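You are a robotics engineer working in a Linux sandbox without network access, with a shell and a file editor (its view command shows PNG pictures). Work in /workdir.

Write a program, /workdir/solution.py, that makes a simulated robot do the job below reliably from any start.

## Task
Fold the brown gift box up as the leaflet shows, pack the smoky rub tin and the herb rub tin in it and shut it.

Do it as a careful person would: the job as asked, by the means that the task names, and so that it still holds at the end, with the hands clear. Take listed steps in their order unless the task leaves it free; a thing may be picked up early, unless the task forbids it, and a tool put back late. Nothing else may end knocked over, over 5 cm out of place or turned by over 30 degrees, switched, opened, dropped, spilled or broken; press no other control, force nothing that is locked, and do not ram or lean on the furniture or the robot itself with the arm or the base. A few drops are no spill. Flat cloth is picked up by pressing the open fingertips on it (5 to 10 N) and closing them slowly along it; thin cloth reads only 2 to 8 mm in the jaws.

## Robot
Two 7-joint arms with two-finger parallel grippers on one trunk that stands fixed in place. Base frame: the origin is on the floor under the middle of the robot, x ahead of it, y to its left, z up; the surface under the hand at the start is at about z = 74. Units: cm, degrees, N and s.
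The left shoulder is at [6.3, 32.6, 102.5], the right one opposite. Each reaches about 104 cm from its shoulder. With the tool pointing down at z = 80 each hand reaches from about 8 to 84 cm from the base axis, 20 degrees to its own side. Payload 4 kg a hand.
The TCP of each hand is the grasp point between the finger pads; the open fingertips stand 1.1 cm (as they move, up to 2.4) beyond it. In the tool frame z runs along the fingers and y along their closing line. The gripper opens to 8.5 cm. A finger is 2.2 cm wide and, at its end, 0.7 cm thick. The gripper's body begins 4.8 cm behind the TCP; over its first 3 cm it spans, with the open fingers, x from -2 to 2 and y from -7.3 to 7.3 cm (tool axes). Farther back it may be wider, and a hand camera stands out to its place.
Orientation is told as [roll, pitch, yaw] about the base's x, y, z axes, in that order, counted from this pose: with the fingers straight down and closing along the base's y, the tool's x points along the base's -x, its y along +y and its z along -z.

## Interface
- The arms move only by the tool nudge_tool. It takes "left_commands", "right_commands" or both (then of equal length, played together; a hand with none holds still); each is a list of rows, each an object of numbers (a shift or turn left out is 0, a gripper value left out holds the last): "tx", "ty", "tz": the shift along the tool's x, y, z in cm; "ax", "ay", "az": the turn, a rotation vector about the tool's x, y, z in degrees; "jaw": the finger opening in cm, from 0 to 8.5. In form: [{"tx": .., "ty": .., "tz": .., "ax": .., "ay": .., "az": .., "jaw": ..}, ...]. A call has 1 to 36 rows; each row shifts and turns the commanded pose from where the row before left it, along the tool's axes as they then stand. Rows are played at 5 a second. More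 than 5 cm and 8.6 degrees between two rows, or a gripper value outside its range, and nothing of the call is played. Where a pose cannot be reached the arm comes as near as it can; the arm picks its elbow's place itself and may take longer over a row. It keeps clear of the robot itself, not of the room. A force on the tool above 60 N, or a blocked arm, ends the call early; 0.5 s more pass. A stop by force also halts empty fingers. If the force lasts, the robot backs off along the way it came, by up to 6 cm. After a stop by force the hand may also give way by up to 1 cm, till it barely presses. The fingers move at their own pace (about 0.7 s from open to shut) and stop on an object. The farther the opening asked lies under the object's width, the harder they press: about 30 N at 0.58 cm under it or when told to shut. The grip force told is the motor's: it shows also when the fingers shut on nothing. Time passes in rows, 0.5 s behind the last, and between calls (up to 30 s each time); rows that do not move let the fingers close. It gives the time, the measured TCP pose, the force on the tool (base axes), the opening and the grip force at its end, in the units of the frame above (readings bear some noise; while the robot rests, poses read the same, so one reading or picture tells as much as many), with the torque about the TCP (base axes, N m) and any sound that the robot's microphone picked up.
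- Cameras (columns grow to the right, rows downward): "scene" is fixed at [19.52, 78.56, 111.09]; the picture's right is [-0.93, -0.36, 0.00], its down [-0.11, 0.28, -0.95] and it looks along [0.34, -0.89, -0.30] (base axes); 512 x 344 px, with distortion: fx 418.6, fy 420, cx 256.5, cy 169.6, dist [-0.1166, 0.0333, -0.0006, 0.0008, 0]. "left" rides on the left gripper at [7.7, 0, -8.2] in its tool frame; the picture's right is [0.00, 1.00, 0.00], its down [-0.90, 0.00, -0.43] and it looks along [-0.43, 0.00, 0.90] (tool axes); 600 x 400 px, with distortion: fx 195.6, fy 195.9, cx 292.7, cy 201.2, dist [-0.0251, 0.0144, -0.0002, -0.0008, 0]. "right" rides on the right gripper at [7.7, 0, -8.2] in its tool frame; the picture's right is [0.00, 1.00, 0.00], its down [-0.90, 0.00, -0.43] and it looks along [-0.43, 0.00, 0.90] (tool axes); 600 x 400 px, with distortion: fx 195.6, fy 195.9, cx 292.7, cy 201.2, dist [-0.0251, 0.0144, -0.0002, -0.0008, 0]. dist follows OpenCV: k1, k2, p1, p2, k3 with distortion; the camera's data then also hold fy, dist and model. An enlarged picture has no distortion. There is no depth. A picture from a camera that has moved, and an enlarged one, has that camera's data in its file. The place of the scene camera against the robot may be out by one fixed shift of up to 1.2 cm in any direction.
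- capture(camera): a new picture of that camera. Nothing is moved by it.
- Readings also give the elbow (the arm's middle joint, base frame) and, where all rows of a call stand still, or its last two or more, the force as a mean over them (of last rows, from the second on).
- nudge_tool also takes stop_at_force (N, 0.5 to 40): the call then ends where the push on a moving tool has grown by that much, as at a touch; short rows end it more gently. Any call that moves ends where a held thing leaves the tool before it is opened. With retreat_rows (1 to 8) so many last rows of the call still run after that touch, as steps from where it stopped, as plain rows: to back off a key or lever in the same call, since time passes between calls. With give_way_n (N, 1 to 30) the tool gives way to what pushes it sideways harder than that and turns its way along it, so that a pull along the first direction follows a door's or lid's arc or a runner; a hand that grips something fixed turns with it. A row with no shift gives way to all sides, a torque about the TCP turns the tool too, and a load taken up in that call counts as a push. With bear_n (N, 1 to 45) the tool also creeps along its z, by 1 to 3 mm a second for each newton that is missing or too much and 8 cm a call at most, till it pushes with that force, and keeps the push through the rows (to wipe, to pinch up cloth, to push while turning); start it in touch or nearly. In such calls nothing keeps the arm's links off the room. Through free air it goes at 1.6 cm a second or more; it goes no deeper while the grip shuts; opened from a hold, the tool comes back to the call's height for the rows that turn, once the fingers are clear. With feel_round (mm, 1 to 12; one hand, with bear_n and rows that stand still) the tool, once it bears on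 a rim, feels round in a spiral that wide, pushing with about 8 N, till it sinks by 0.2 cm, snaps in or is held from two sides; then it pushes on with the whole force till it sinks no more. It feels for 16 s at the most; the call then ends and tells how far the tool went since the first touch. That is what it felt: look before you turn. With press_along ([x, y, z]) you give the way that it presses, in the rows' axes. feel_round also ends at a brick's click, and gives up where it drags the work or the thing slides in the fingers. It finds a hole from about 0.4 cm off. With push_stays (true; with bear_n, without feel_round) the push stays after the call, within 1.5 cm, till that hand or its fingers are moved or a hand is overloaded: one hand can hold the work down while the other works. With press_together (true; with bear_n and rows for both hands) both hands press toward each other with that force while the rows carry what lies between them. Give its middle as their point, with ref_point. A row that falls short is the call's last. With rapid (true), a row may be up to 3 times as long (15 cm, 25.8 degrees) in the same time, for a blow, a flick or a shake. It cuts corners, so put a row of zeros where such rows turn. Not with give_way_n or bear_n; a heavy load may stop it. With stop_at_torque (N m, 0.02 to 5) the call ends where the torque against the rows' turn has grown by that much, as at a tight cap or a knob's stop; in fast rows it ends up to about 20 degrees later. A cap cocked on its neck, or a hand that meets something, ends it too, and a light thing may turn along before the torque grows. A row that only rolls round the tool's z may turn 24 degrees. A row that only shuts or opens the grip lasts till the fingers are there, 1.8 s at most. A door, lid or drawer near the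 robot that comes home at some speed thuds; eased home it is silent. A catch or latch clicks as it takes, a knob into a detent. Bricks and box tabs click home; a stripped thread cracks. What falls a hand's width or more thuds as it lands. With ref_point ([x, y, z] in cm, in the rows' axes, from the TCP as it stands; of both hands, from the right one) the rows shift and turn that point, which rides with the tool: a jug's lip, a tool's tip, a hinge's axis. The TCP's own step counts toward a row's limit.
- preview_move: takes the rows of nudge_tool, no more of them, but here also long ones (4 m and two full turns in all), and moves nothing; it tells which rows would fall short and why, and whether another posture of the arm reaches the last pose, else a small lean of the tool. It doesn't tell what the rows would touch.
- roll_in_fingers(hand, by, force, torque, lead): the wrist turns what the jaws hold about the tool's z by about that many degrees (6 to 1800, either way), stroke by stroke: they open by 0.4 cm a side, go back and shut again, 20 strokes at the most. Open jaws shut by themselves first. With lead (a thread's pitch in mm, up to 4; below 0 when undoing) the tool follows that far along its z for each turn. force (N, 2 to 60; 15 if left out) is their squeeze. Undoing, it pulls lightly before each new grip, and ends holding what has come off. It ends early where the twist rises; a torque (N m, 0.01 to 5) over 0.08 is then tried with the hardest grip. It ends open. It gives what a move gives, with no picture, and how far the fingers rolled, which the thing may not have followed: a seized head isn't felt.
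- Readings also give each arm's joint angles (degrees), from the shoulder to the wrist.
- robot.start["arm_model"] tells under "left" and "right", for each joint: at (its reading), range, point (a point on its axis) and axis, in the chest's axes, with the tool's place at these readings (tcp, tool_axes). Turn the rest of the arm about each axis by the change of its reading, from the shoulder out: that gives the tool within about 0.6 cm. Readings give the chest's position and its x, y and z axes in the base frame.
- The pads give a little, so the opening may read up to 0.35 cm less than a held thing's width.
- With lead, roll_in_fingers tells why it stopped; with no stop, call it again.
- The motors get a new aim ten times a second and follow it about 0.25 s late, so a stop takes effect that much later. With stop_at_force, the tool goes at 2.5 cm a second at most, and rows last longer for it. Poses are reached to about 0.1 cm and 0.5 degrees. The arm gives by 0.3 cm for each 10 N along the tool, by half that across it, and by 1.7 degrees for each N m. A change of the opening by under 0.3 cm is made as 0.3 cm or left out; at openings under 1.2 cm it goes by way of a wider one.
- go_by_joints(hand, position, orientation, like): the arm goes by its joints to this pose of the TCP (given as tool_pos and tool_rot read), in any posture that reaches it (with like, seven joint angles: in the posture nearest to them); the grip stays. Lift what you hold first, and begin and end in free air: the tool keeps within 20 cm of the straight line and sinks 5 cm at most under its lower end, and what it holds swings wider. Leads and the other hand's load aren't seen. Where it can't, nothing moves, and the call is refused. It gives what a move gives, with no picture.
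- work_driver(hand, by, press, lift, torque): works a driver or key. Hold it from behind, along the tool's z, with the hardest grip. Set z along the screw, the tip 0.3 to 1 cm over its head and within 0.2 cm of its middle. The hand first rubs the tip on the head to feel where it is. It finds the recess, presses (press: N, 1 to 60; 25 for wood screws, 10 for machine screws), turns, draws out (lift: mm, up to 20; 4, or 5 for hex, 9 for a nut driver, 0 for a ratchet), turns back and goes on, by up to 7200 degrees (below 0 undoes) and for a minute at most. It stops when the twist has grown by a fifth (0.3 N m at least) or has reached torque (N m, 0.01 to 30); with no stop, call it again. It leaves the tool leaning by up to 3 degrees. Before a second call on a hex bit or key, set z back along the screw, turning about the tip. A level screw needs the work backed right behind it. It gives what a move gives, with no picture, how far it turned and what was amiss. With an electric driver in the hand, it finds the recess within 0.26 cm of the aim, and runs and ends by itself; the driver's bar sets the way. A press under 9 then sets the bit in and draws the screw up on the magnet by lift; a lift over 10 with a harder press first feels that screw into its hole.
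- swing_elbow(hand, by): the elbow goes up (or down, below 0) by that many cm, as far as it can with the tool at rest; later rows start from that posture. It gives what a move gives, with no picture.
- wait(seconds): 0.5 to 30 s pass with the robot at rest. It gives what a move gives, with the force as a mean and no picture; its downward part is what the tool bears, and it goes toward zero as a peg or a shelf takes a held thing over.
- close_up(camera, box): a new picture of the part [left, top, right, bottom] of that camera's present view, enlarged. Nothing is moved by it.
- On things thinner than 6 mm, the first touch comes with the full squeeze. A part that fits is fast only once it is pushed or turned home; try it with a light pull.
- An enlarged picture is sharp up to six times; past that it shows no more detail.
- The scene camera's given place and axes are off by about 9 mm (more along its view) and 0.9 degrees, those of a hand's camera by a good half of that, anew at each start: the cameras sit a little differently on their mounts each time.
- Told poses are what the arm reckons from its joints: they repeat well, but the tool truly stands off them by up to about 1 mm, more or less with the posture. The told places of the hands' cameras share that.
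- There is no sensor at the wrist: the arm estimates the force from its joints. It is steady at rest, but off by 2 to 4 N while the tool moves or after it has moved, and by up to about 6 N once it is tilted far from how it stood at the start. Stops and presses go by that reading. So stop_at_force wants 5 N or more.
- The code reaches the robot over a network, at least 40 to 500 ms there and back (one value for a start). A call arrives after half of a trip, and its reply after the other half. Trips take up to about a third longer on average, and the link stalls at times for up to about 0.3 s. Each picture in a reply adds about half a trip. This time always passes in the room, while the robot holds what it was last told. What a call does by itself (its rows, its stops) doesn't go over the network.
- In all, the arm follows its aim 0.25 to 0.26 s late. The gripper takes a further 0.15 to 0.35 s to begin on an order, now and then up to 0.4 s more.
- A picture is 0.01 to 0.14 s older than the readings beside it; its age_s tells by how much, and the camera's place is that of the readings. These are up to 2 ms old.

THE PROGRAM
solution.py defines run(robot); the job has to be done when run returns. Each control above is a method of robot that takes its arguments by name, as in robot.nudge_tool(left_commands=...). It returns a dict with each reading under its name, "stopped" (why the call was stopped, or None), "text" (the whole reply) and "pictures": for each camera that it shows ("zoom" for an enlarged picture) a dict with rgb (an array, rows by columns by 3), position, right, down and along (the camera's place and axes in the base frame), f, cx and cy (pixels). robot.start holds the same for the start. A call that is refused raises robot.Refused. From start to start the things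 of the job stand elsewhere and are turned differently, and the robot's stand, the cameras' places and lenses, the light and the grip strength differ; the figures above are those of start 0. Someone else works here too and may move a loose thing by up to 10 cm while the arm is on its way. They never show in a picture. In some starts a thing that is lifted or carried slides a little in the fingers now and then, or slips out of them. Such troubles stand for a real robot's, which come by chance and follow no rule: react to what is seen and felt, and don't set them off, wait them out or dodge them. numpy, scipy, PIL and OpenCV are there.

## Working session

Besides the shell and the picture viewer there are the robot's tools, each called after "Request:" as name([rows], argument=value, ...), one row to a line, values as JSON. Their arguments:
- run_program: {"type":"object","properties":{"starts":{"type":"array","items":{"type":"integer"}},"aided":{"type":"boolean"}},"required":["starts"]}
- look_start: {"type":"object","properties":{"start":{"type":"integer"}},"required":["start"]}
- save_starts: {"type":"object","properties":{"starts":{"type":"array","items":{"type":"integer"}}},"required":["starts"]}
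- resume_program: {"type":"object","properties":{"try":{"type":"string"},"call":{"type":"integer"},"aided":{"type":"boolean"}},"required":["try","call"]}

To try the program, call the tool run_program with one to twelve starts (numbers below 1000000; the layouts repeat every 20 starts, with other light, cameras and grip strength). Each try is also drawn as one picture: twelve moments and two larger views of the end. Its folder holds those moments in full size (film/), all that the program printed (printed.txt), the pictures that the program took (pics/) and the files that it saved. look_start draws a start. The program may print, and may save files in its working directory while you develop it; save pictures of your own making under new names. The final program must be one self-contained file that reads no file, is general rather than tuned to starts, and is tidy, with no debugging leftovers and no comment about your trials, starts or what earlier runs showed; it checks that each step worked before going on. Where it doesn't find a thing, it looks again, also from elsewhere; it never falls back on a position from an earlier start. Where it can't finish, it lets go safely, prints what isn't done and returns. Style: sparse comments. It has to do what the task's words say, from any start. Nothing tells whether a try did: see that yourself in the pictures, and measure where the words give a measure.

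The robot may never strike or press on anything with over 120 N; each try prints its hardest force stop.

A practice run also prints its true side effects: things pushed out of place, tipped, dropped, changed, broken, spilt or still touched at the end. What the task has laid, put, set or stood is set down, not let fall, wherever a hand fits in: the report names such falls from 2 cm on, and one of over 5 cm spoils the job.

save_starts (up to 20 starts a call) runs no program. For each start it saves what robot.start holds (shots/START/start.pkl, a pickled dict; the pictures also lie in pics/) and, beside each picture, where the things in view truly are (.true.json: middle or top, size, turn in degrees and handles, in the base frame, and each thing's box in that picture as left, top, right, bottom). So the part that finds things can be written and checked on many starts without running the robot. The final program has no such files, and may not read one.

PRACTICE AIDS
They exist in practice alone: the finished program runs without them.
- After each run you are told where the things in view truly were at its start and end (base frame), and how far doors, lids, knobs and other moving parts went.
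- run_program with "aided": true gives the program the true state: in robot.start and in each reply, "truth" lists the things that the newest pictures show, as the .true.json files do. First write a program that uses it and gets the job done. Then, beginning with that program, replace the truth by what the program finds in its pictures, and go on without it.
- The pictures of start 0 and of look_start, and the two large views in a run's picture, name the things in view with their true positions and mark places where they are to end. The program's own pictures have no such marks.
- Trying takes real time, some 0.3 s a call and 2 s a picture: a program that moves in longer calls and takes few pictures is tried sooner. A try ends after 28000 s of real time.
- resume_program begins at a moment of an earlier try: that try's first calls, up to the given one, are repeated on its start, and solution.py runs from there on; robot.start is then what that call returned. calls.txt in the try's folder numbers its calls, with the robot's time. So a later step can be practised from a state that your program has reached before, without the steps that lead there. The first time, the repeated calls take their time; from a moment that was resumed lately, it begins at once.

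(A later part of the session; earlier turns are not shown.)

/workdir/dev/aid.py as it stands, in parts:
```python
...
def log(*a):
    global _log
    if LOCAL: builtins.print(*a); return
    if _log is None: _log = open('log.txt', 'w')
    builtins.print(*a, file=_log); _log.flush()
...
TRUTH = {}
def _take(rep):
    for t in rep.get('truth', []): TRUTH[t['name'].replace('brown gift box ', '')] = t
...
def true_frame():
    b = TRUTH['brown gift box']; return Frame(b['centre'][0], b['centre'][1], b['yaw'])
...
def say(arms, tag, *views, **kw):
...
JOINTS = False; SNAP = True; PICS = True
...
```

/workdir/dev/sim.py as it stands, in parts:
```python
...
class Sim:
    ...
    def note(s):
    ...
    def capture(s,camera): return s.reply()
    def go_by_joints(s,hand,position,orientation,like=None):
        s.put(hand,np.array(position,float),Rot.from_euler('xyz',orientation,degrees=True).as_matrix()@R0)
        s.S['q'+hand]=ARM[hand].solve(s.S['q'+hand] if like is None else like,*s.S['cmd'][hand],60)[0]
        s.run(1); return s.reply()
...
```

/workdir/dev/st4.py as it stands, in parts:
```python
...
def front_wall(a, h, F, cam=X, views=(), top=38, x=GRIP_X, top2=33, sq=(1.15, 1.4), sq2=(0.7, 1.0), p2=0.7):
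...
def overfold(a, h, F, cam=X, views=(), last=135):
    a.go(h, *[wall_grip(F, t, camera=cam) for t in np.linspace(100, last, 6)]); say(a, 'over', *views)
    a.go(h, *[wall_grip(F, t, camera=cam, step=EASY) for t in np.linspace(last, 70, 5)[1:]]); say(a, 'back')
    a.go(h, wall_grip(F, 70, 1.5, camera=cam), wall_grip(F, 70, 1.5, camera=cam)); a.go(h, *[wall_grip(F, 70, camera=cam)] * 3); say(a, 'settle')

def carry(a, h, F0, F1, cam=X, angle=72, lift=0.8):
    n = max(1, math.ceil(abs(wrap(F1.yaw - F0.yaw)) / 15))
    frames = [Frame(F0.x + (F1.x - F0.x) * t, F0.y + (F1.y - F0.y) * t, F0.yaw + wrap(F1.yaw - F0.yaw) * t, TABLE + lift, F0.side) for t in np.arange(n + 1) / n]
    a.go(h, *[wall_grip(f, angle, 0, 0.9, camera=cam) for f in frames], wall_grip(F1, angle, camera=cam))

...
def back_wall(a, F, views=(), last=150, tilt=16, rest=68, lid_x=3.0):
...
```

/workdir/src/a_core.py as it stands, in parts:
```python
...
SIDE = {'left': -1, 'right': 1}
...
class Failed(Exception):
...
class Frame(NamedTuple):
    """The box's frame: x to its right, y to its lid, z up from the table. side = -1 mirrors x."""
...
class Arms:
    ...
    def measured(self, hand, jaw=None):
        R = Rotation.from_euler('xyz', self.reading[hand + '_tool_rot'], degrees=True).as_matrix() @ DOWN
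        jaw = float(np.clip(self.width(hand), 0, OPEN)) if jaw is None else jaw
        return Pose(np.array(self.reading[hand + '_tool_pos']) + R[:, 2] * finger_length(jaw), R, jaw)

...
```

View /workdir/tmp/a.png

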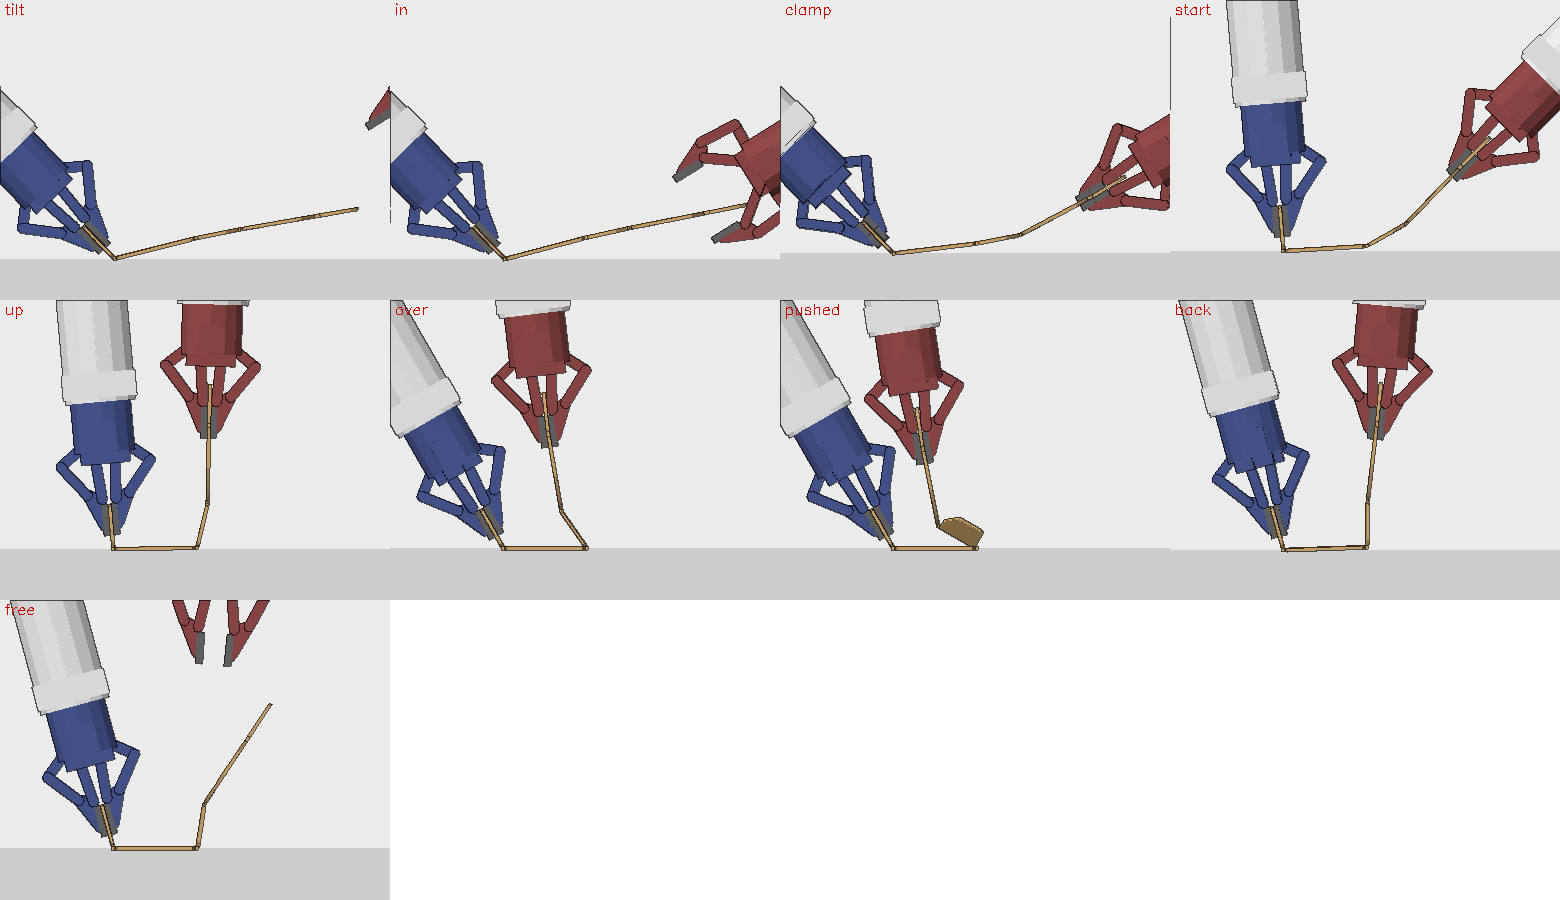

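```bash
cd /workdir && cat src/a_core.py && cat src/d_moves.py
```

```text
"""Folds the gift box as its leaflet shows, packs the two rub tins and shuts it."""
import math
import re
from typing import NamedTuple

import cv2
import numpy as np
from scipy import ndimage
from scipy.spatial.transform import Rotation

HANDS = ('left', 'right')
SIDE = {'left': -1, 'right': 1}
OTHER = {'left': 'right', 'right': 'left'}
X, Y, Z = np.eye(3)
DOWN = np.diag([-1.0, 1.0, -1.0])
TABLE = 74.0
CARD = 0.3
PAD = 0.75
OPEN = 8.5
JAW_STEP = 0.31
FAST, EASY, SLOW, CREEP = 4.0, 1.5, 0.7, 0.35  # cm a row


class Failed(Exception):
    pass


def sin(degrees):
    return math.sin(math.radians(degrees))


def cos(degrees):
    return math.cos(math.radians(degrees))


def unit(v):
    return np.asarray(v, float) / np.linalg.norm(v)


def turn(axis, degrees):
    return cv2.Rodrigues(unit(axis) * math.radians(degrees))[0]


def rotvec(R):
    return Rotation.from_matrix(R).as_rotvec()


def wrap(degrees):
    return (degrees + 180) % 360 - 180


def finger_length(jaw):
    return float(np.interp(jaw, [0, 2, 4, 6, 7.5, 8.5], [2.36, 2.36, 2.21, 1.86, 1.46, 1.08]))


class Pose(NamedTuple):
    """A hand's pose, by the point midway between its fingertips, and the pace of the way there."""
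    tip: np.ndarray
    R: np.ndarray
    jaw: float
    step: float = FAST

    @property
    def tcp(self):
        return self.tip - self.R[:, 2] * finger_length(self.jaw)

    def but(self, shift=0, **changes):
        return self._replace(tip=self.tip + shift, **changes)

    def backed(self, by, **changes):
        return self.but(-self.R[:, 2] * by, **changes)


class Frame(NamedTuple):
    """The box's frame: x to its right, y to its lid, z up from the table. side = -1 mirrors x."""
    x: float
    y: float
    yaw: float
    z: float = TABLE
    side: int = 1

    def of(self, hand):
        return self._replace(side=SIDE[hand])

    def vector(self, v):
        return turn(Z, self.yaw) @ (np.asarray(v, float) * (self.side, 1, 1))

    def point(self, p):
        return self.vector(p) + (self.x, self.y, self.z)

    def local(self, p):
        return turn(Z, -self.yaw) @ (np.asarray(p, float) - (self.x, self.y, self.z)) * (self.side, 1, 1)

    def pose(self, tip, up, camera, jaw, step=FAST):
        """up runs from the fingertips to the wrist; camera is the side that the camera stands on."""
        z = -unit(self.vector(up))
        y = unit(np.cross(z, self.vector(camera)))
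        return Pose(self.point(tip), np.column_stack([np.cross(y, z), y, z]), jaw, step)


def between(a, b):
    """Rows from a to b at b's pace."""
    swing = rotvec(a.R.T @ b.R)
    length = max(np.linalg.norm(b.tip - a.tip), np.linalg.norm(b.tcp - a.tcp), abs(b.jaw - a.jaw) / 2)
    n = max(1, math.ceil(length / b.step - 0.01),
            math.ceil(np.degrees(np.linalg.norm(swing)) / np.clip(7 * b.step, 3, 8) - 0.01))
    return [Pose(a.tip + (b.tip - a.tip) * t, a.R @ cv2.Rodrigues(swing * t)[0], a.jaw + (b.jaw - a.jaw) * t, b.step)
            for t in np.arange(1, n + 1) / n]


def rows_along(start, waypoints):
    rows = []
    for pose in waypoints:
        rows += between(rows[-1] if rows else start, pose)
    return rows


class Arms:
    def __init__(self, robot):
        self.robot = robot
        self.reading = robot.start
        self.aim = {hand: self.measured(hand) for hand in HANDS}
        self.wanted = dict(self.aim)
        self.jaw = dict.fromkeys(HANDS, math.inf)
        self.heard = ''

    def measured(self, hand, jaw=None):
        R = Rotation.from_euler('xyz', self.reading[hand + '_tool_rot'], degrees=True).as_matrix() @ DOWN
        jaw = float(np.clip(self.width(hand), 0, OPEN)) if jaw is None else jaw
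        return Pose(np.array(self.reading[hand + '_tool_pos']) + R[:, 2] * finger_length(jaw), R, jaw)

    def width(self, hand):
        return self.reading[hand + '_grip_width']

    def force(self, hand):
        return np.array(self.reading[hand + '_ft_force'])

    def note(self, reply):
        self.reading = reply
        self.heard += str(reply.get('sound', ''))

    def commands(self, hand, rows):
        last, commands = self.aim[hand], []
        for pose in rows:
            values = [*last.R.T @ (pose.tcp - last.tcp), *np.degrees(rotvec(last.R.T @ pose.R))]
            commands.append({key: round(float(v), 4) for key, v in zip(('tx', 'ty', 'tz', 'ax', 'ay', 'az'), values)})
            jaw = 0.0 if pose.jaw < JAW_STEP else round(min(float(pose.jaw), OPEN), 3)
            if abs(jaw - self.jaw[hand]) >= JAW_STEP:
                commands[-1]['jaw'] = self.jaw[hand] = jaw
            last = pose
        return commands

    def move(self, paths, stop_at_force=None):
        """Plays the hands' waypoints together. Returns False if a touch ended the move."""
        rows = {hand: rows_along(self.aim[hand], path) for hand, path in paths.items()}
        self.wanted.update({hand: path[-1] for hand, path in paths.items()})
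        options = {'stop_at_force': stop_at_force} if stop_at_force else {}
        for _ in range(40):
            for hand in HANDS:
                if not rows.get(hand) and self.aim[hand] is not self.wanted[hand]:
                    rows[hand] = between(self.aim[hand], self.wanted[hand])
            rows = {hand: r for hand, r in rows.items() if r}
            if not rows:
                return True
            n = min(36, max(map(len, rows.values())))
            batch = {hand: (r + r[-1:] * n)[:n] for hand, r in rows.items()}
            self.note(self.robot.nudge_tool(**{hand + '_commands': self.commands(hand, r) for hand, r in batch.items()}, **options))
            stop = self.reading['stopped']
            if not stop:
                for hand in batch:
                    rows[hand] = rows[hand][n:]
                    self.aim[hand] = batch[hand][-1] if rows[hand] else self.wanted[hand]
                continue
            # A stop sets both hands' aims to where they stand.
            self.jaw.update(dict.fromkeys(batch, math.inf))
            row = int(re.search(r'row (\d+)|$', stop).group(1) or n) - 1
            for hand in HANDS:
                self.aim[hand] = self.measured(hand, batch[hand][min(row, n - 1)].jaw if hand in batch else self.aim[hand].jaw)
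            if 'left the tool' not in stop:
                self.wanted.update({hand: self.aim[hand] for hand in paths})
                if stop_at_force:
                    return False
                raise Failed('the arm was stopped: ' + stop)
            rows = {hand: rows_along(self.aim[hand], r[min(row, len(r) - 1):]) for hand, r in rows.items()}
        raise Failed('the arm kept stopping')

    def go(self, hand, *waypoints, **options):
        return self.move({hand: waypoints}, **options)


# The blank, in its own frame.
HALF_DEPTH = 5.15
WALL = 5.5
EAR_X, SIDE_X, WING_X = 8.0, 8.32, 7.2
FRONT, BACK = -1, 1


def along(angle, end=FRONT):
    """Up a front or back wall that is folded by this angle."""
    return np.array([0, end * cos(angle), sin(angle)])


def inward(angle, end=FRONT):
    return np.array([0, -end * sin(angle), cos(angle)])


def on_wall(x, height, angle, off=0.0, end=FRONT):
    return np.array([x, end * HALF_DEPTH, CARD / 2]) + along(angle, end) * height + inward(angle, end) * off


def lean(x=0.0, y=0.0):
    return unit([math.tan(math.radians(x)), math.tan(math.radians(y)), 1])


def touching(box, point, normal, up, camera, step, jaw=0.0, card=CARD / 2):
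    """The pose in which the fingertips just touch a panel through this point."""
    pose, normal = box.pose(point, up, camera, jaw, step), unit(box.vector(normal))
    corner = np.abs(normal @ pose.R[:, :2]) @ (1.1, PAD + jaw / 2)
    return pose.but(normal * (card + corner))
```

```bash
cd /workdir && cat dev/st4.py && echo ------- && cat dev/st3.py && echo ------- && cat dev/x1.py && echo ------- && cat dev/aid.py && cat dev/mk.sh dev/show.sh
```

```text
GRIP_X, GRIP_HEIGHT = -2.5, 1.8

def wall_grip(F, angle, jaw=0, step=SLOW, x=GRIP_X, height=GRIP_HEIGHT, camera=X, cant=0.0):
    return F.pose(on_wall(x, height, angle), along(angle) * cos(cant) + X * sin(cant), camera, jaw, step)

def tilted(F, angle, lift=0.0):
    """Turns poses about the front crease so that the lid's end rises."""
    M, pivot = turn(F.vector(X) * F.side, angle), F.point((0, -HALF_DEPTH, 0))
    return lambda p: p._replace(tip=pivot + M @ (p.tip - pivot) + Z * lift, R=M @ p.R)

def front_wall(a, h, F, cam=X, views=(), top=38, x=GRIP_X, top2=33, sq=(1.15, 1.4), sq2=(0.7, 1.0), p2=0.7):
    K = dict(half=9, at=(x, -6, 4))

    def rolled(heel, roll, jaw, height, step=SLOW):
        return F.pose(np.array([x, heel - HALF_DEPTH, CARD + height]) + along(roll) * (PAD + jaw / 2), inward(roll), cam, jaw, step)

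    def span(heel, rise, roll):
        return heel * cos(roll) + math.sqrt(WALL ** 2 - (rise + heel * sin(roll)) ** 2) - PAD

    heel, press = 2.9, -0.95
    a.go(h, rolled(heel, -3, OPEN, 8, FAST), rolled(heel, -3, OPEN, 4, EASY))
    a.go(h, rolled(heel, -3, OPEN, 0.5, EASY), rolled(heel, -3, OPEN, press, CREEP))
    jaw = lambda t: span(heel, 0, t) - np.interp(t, (0, top), sq)
    a.go(h, *[rolled(heel, -3, jaw(0), press, CREEP)] * 3); say(a, 'sq')
    for part in np.split(np.linspace(-3, top, 13)[1:], 2):
        a.go(h, *[rolled(heel, t, jaw(min(top, t + 6)), press - 0.003 * t) for t in part]); say(a, f'roll{part[-1]:.0f}', *views, **K)
    a.go(h, *[rolled(heel, t, np.interp(t, (10, top), (7.2, jaw(top) + 0.7)), press * .7) for t in np.linspace(top, 10, 8)], rolled(heel, 10, 7.2, press * .7)); say(a, 'down')
    heel = 5.3
    a.go(h, rolled(2.9, 10, 7.2, 0.8, EASY), rolled(3.3, 0, OPEN, 0.8, EASY), rolled(3.3, 0, OPEN, 0.4, EASY)); say(a, 'off')
    a.go(h, rolled(heel, 0, OPEN, 0.4), rolled(heel, 0, OPEN, -p2, CREEP)); say(a, 'dn', *views, **K)
    jaw = lambda t: span(4.05, 1.8, t) - np.interp(t, (0, top2), sq2)
    a.go(h, *[rolled(heel, 0, jaw(0), -p2, CREEP)] * 2); say(a, 'sq')
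    a.go(h, *[rolled(heel, t, jaw(min(top2, t + 5)), -p2) for t in np.linspace(0, top2, 10)[1:]]); say(a, 'roll', *views, **K)
    a.go(h, rolled(heel, top2, 4.4, -p2, CREEP), rolled(heel, 22, 3.8, -p2, CREEP), rolled(heel, 22, 3.8, -p2)); say(a, 'close', *views, **K)
    F = F._replace(**dict(zip('xy', F.point((0, heel - 4.05, 0)))))
    a.go(h, rolled(heel, 22, 3.8, 0, SLOW).but(jaw=2.5), wall_grip(F, 100, 0, x=x, camera=cam), *[wall_grip(F, 95, x=x, camera=cam)] * 3); say(a, 'clamp', *views, **K)
    return F

def overfold(a, h, F, cam=X, views=(), last=135):
    a.go(h, *[wall_grip(F, t, camera=cam) for t in np.linspace(100, last, 6)]); say(a, 'over', *views)
    a.go(h, *[wall_grip(F, t, camera=cam, step=EASY) for t in np.linspace(last, 70, 5)[1:]]); say(a, 'back')
    a.go(h, wall_grip(F, 70, 1.5, camera=cam), wall_grip(F, 70, 1.5, camera=cam)); a.go(h, *[wall_grip(F, 70, camera=cam)] * 3); say(a, 'settle')

def carry(a, h, F0, F1, cam=X, angle=72, lift=0.8):
    n = max(1, math.ceil(abs(wrap(F1.yaw - F0.yaw)) / 15))
    frames = [Frame(F0.x + (F1.x - F0.x) * t, F0.y + (F1.y - F0.y) * t, F0.yaw + wrap(F1.yaw - F0.yaw) * t, TABLE + lift, F0.side) for t in np.arange(n + 1) / n]
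    a.go(h, *[wall_grip(f, angle, 0, 0.9, camera=cam) for f in frames], wall_grip(F1, angle, camera=cam))

LID = 9.95
def back_wall(a, F, views=(), last=150, tilt=16, rest=68, lid_x=3.0):
    K = dict(half=24, at=(0, 5, 12))
    def lid_grip(wall, lid, step=SLOW, jaw=0.0):
        return F.pose(on_wall(lid_x, WALL, wall, end=BACK) + along(lid, BACK) * (LID - 1.6), along(lid, BACK), X, jaw, step)
    raised = tilted(F, tilt)
    near = lambda back, jaw, step: raised(F.pose((lid_x, 19.0, CARD / 2 - 0.6), along(16, BACK), X, jaw, step)).backed(back)
    a.move({'left': [tilted(F, t + 6)(wall_grip(F, rest, step=EASY)) for t in (0, tilt / 2, tilt)], 'right': [near(12, 8, FAST).but(Z * 10), near(12, 8, FAST)]}); say(a, 'tilt', *views, **K)
    a.go('right', near(0, 8, EASY)); say(a, 'in', *views, **K)
    a.go('right', *[near(0, 0, EASY)] * 3); say(a, 'clamp', *views, **K)
    path = [(38, 45), (50, 60), (65, 75), (80, 88), (95, 92), (110, 92), (125, 94), (135, 96)]
    a.move({'left': [tilted(F, 8)(wall_grip(F, rest + 8)), wall_grip(F, 85)], 'right': [lid_grip(*path[0], CREEP)]}); say(a, 'start', *views, **K)
    a.go('right', *[lid_grip(*p) for p in path[1:4]]); say(a, 'up', *views, **K)
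    a.move({'right': [lid_grip(*p) for p in path[4:]], 'left': [wall_grip(F, 60)]}); say(a, 'over', *views, **K)
    for t in range(140, 200, 5):
        a.go('right', lid_grip(t, 98, CREEP)); say(a, f'push{t}')
        if TRUTH['back wall']['now'] > last: break
    say(a, 'pushed', *views, **K)
    a.move({'right': [lid_grip(*p) for p in ((140, 98), (120, 95), (100, 90), (85, 85))], 'left': [wall_grip(F, 60)] * 4 + [wall_grip(F, 75)]}); say(a, 'back', *views, **K)
    free = lid_grip(85, 85, EASY, 3)
    a.go('right', free, free); a.go('right', free.backed(9)); say(a, 'free', *views, **K)
-------
def carry(a, h, F0, F1, x, cam=X, angle=80, lift=0.8):
    n = max(1, math.ceil(abs(wrap(F1.yaw - F0.yaw)) / 15))
    frames = [Frame(F0.x + (F1.x - F0.x) * t, F0.y + (F1.y - F0.y) * t, F0.yaw + wrap(F1.yaw - F0.yaw) * t, TABLE + lift, F0.side) for t in np.arange(n + 1) / n]
    a.go(h, *[wall_grip(f, x, angle, 0, 0.9, camera=cam) for f in frames], wall_grip(F1, x, 68, 0, camera=cam))

def hold(F, angle=90, jaw=0, step=SLOW, press=0.0):
    """F is the frame of the working side."""
    return wall_grip(F, -3.0, angle, jaw, step, 2.2, X, -30).but(-Z * press)

def ear(a, h, F, end, wall, views=(), last=160, start=-10):
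    K = dict(half=13, at=(F.side * 6, 0, 5))
    def finger(angle, step=SLOW, gap=0.0):
        point = on_wall(EAR_X + 3.4 * cos(angle), 2.5, wall, 3.4 * sin(angle), end)
        normal = X * sin(angle) - inward(wall, end) * cos(angle)
        up = lean(np.interp(angle, [60, 150], [45, 30]), end * np.interp(angle, [0, 90, 150], [20, 0, -15 if end == BACK else -5]))
        return touching(F, point + normal * gap, normal, up, -Y, step)
    first = finger(start - 12, EASY, 1.0)
    a.go(h, first.backed(9, step=FAST), first, *[finger(t, EASY if t < 100 else SLOW) for t in (*range(start, last, 20), last)]); say(a, 'ear', *views, **K)
    a.go(h, *[finger(t, EASY) for t in range(last - 20, 60, -20)], finger(70, EASY, 1.0), finger(70, FAST, 1.0).backed(8)); say(a, 'ear off')

def side(a, h, F, views=(), y=-0.5):
    o = OTHER[h]; K = dict(half=15, at=(F.side * 7, 0, 5))
    prop = lambda x, z, step: F.pose((x, y, z), lean(50, -8), -Y, 0, step)
    def finger(r, angle, tilt=50, step=EASY):
        return touching(F, (SIDE_X + r * cos(angle), y, CARD / 2 + r * sin(angle)), (sin(angle), 0, -cos(angle)), lean(tilt, -12), -Y, step)
    g = hold(F, 66); M = turn(F.vector(Y) * F.side, -5); pivot = F.point((-20, 0, 0))
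    lifted = Pose(pivot + M @ (g.tip - pivot) + Z * 0.8, M @ g.R, 0, SLOW)
    a.move({o: [g, lifted], h: [prop(25, 8, FAST), prop(23, 1.1, EASY)]}); say(a, 'lift', *views, **K)
    a.go(h, prop(18.5, 1.1, SLOW))
    a.go(o, g, hold(F, 90, press=0.5)); say(a, 'under', *views, **K)
    a.go(h, finger(9, 20), finger(7.5, 40), finger(5.5, 60), finger(4.5, 75, step=SLOW), finger(4.5, 93, 45, SLOW)); say(a, 'up', *views, **K)
    def roll(angle, step=SLOW, gap=0.1, reach=3.4):
        strip = min(90, angle * 0.78)
        hinge = np.array([SIDE_X - 0.69 * sin(strip), y, 5.66 + 0.69 * cos(strip)])
        normal = np.array([cos(angle), 0, sin(angle)])
        point = hinge + reach * np.array([-sin(angle), 0, cos(angle)]) + normal * CARD / 2
        tilt = np.interp(angle, [0, 90, 180], [35, 25, 0])
        across = np.array([cos(tilt), 0, -sin(tilt)])
        if across @ normal > 0: point = point + across * PAD
        jaw = max(0, (SIDE_X + CARD / 2 + gap - point[0]) / cos(tilt)) if angle >= 90 else np.interp(angle, [0, 90], [2, 4.9])
        up = np.array([sin(tilt), 0, cos(tilt)]) * cos(12) - Y * sin(12)
        return F.pose(point + across * jaw / 2, up, np.cross(up, across) * -1, jaw, step)
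    a.go(h, finger(8.5, 91, 40), roll(0, EASY), *[roll(t) for t in range(15, 91, 15)]); say(a, 'over', *views, **K)
    a.go(h, *[roll(t, CREEP) for t in range(100, 141, 10)]); say(a, 'down', *views, **K)
    a.go(h, *[roll(t, CREEP) for t in range(150, 181, 10)], *[roll(180, gap=0)._replace(jaw=0)] * 3); say(a, 'squeeze', *views, **K)
    a.go(h, roll(180, CREEP, 0).but(-Z * 1.8, jaw=0)); say(a, 'press')
    end = roll(180, CREEP, 0)
    a.go(h, end.but(-Z * 0.6, jaw=0), *[end.but(-Z * 0.6, jaw=3)] * 2); say(a, 'open', *views, **K)
    a.go(h, end.but(Z * 1, jaw=3, step=EASY), end._replace(jaw=3).backed(9, step=FAST)); say(a, 'off')
-------
POSTURE = {'left': [-6, 28, -38, 80, 17, 79, 148], 'right': [-10, 33, -46, 85, 24, 72, 142]}
def home(a, h, y=26):
    a.note(a.robot.go_by_joints(hand=h, position=[48, -SIDE[h] * y, 102], orientation=[0, 0, 0], like=POSTURE[h]))
    a.aim[h] = a.wanted[h] = a.measured(h)
def run(robot):
    global JOINTS, VAR
    _take(robot.start); a = Arms(robot)
    last = {43.46: 139, 52.88: 145, 43.56: 150, 44.77: 162}[robot.start['left_tool_pos'][0]]
    VAR = {139: (1.0, (1.1, 1.3, 1.5, 1.6)), 145: (1.2, (1.1, 1.2, 1.3, 1.4)), 150: (1.0, (1.1, 1.4, 1.7, 1.9)), 162: (1.3, (1.0, 1.3, 1.5, 1.6))}[last]
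    log('last', last, VAR)
    V = ((0, 0),)
    try:
        home(a, 'right', 34); home(a, 'left', 20)
        _take(robot.capture(camera='scene')); F = true_frame()
        front_wall(a, 'left', F, -2.5)
        say(a, 'front', *V, at=(0, 5, 6), half=22); F = true_frame()
        back_wall(a, F, views=V, last=last)
        F2 = Frame(47, -9, 270); F1 = F._replace(x=46, y=-9)
        a.go('right', F2.pose((26, 0, 24), lean(20, 0), -Y, 0))
        carry(a, 'left', F, F1, -2.5); carry(a, 'left', F1, F2, -2.5); say(a, 'turned', *V)
        F = true_frame()
        a.go('left', *[wall_grip(F, -2.5, 68, 1.5)] * 2, hold(F, 68, 1.5), *[hold(F, 68)] * 3, hold(F, 90, press=.5)); say(a, 'held', *V)
        F = true_frame()
        ear(a, 'right', F, BACK, TRUTH['back wall']['now'], views=V, start=int(min(0, TRUTH['right back ear']['now'])))
        ear(a, 'right', F, FRONT, 90, views=V)
        side(a, 'right', F, views=V)
        a.go('left', hold(F, 88), *[hold(F, 88, 2)] * 2, hold(F, 88, 2).backed(8, step=EASY)); say(a, 'end', *V)
    except Failed as e:
        log('FAILED', e)
-------

# ---------------- dev helpers
import builtins, time as _time
_log = None
def log(*a):
    global _log
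    if LOCAL: builtins.print(*a); return
    if _log is None: _log = open('log.txt', 'w')
    builtins.print(*a, file=_log); _log.flush()
LOCAL = globals().get('LOCAL', False)
TRUTH = {}
def _take(rep):
    for t in rep.get('truth', []): TRUTH[t['name'].replace('brown gift box ', '')] = t
_note = Arms.note
def _note2(self, reply):
    _note(self, reply); _take(reply)
    if reply['stopped']: log('  STOP', reply['stopped'][:90])
    if not LOCAL:
        for k in reply:
            if k not in self.robot.start and k != 'truth' and 'stop' not in k and 'joints allow' not in k and 'mean force' not in k: log('  KEY', k, reply[k])
Arms.note = _note2
def true_frame():
    b = TRUTH['brown gift box']; return Frame(b['centre'][0], b['centre'][1], b['yaw'])
def angles():
    b = TRUTH['brown gift box']
    return ' '.join(f"{''.join(w[0] for w in n.split()).upper()}={t['now']:.0f}" for n, t in TRUTH.items() if abs(t.get('now', 0)) > 1.5) + f" box({b['centre'][0]:.1f},{b['centre'][1]:.1f},{b['centre'][2] - 74.15:.1f}) {b['yaw']:.0f} t{b['tilt']}"
def say(arms, tag, *views, **kw):
    L = arms.reading
    if not LOCAL: _take(arms.robot.start) if not TRUTH else 0
    err = lambda h: np.linalg.norm(arms.measured(h, arms.aim[h].jaw).tip - arms.aim[h].tip)
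    log(f"{tag} t{L['t']}", angles(), *[f"{h[0].upper()}:F{','.join(str(round(v)) for v in arms.force(h))} w{arms.width(h)} g{L[h + '_grasp_force']:.0f} e{err(h):.1f}" + (f" q{np.round(L[h+'_joint angles']).astype(int)}" if JOINTS else '') for h in HANDS if arms.aim[h].tip[2] < 92 or err(h) > .5], arms.heard)
    arms.heard = ''
    if LOCAL:
        log('      ', arms.robot.hits())
        if views and SNAP: arms.robot.snap(tag, views, **kw)
    elif views and PICS: zoom(arms, kw.get('at', (0, 0, 4)), kw.get('half', 13))
JOINTS = False; SNAP = True; PICS = True
def zoom(arms, at, half, cam='scene'):
    c = arms.robot.start['pictures'].get(cam) if cam == 'scene' else None
    if c is None:
        c = arms.robot.capture(camera=cam)['pictures'][cam]
        if cam == 'scene': arms.robot.start['pictures'][cam] = c
    d = true_frame().point(at) - c['position']; z = d @ c['along']
    u = c['cx'] + c['f'] * (d @ c['right']) / z; v = c['cy'] + c['f'] * (d @ c['down']) / z; k = c['f'] * half / z
    H, W = c['rgb'].shape[:2]
    _take(arms.robot.close_up(camera=cam, box=[max(0, u - k * 1.5), max(0, v - k), min(W, u + k * 1.5), min(H, v + k)]))
#!/bin/bash
cd /workdir; cat src/*.py dev/aid.py "$@" > solution.py; python3 -m py_compile solution.py && rm -rf __pycache__
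#!/bin/bash
cd /workdir; d=$(ls -d runs/* | tail -1); cat $d/log.txt | cut -c1-${W:-260}; tail -5 $d/printed.txt; python3 dev/sheet.py - "$@" 2>/dev/null; date
```

```bash
cd /workdir; cat dev/loc.py; cat tmp/t2.py; nproc; free -g
```

```text
import sys,time,os,glob,pickle; sys.path.insert(0,'/workdir/dev'); os.chdir('/workdir/tmp')
from sim import Sim
LOCAL=True
for _f in sorted(glob.glob('/workdir/src/*.py'))+['/workdir/dev/aid.py']: exec(compile(open(_f).read(),_f,'exec'))
def fresh(**k):
    r=Sim(**k); TRUTH.clear(); _take(r.start); return r,Arms(r)
def keep(r,a,name): pickle.dump((r.save(),{h:tuple(a.aim[h]) for h in HANDS},r.o),open(f'/workdir/tmp/{name}.pk','wb'))
def again(name,**k):
    s,aim,o=pickle.load(open(f'/workdir/tmp/{name}.pk','rb')); o.update(k); r=Sim(**o); r.load(s); _take(r.start); a=Arms(r)
    a.aim={h:Pose(*aim[h]) for h in HANDS}; a.wanted=dict(a.aim); return r,a
exec(open('/workdir/dev/loc.py').read()); exec(open('/workdir/dev/st4.py').read())
r,a=again('front'); F=true_frame(); JOINTS=True
back_wall(a,F,views=((90,0),)); r.sheet(); print(r.S['span']); keep(r,a,'back')
2
               total        used        free      shared  buff/cache   available
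Mem:               3           0           3           0           0           3
Swap:              0           0           0
```

```bash
cd /workdir && cat > dev/x1.py <<'EOF'
POSTURE = {'left': [-6, 28, -38, 80, 17, 79, 148], 'right': [-10, 33, -46, 85, 24, 72, 142]}
def home(a, h, y=26):
    a.note(a.robot.go_by_joints(hand=h, position=[48, -SIDE[h] * y, 102], orientation=[0, 0, 0], like=POSTURE[h]))
    a.aim[h] = a.wanted[h] = a.measured(h)
def run(robot):
    global JOINTS
    _take(robot.start); a = Arms(robot); JOINTS = True
    last = {43.46: 139, 52.88: 145, 43.56: 150, 44.77: 158}[robot.start['left_tool_pos'][0]]
    log('last', last)
    V = ((0, 0),)
    try:
        home(a, 'right', 34); home(a, 'left', 20)
        _take(robot.capture(camera='scene')); F = true_frame()
        front_wall(a, 'left', F)
        say(a, 'front', *V, at=(0, 5, 6), half=22)
        if TRUTH['front wall']['now'] < 60: raise Failed('no clamp')
        F = true_frame()
        overfold(a, 'left', F)
        F = true_frame(); F1 = Frame(44, 3, 195)
        carry(a, 'left', F, F1); say(a, 'carried'); F = true_frame()
        back_wall(a, F, views=V, last=last)
    except Failed as e:
        log('FAILED', e)
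EOF
dev/mk.sh dev/st4.py dev/x1.py
```

```text
(no output)
```

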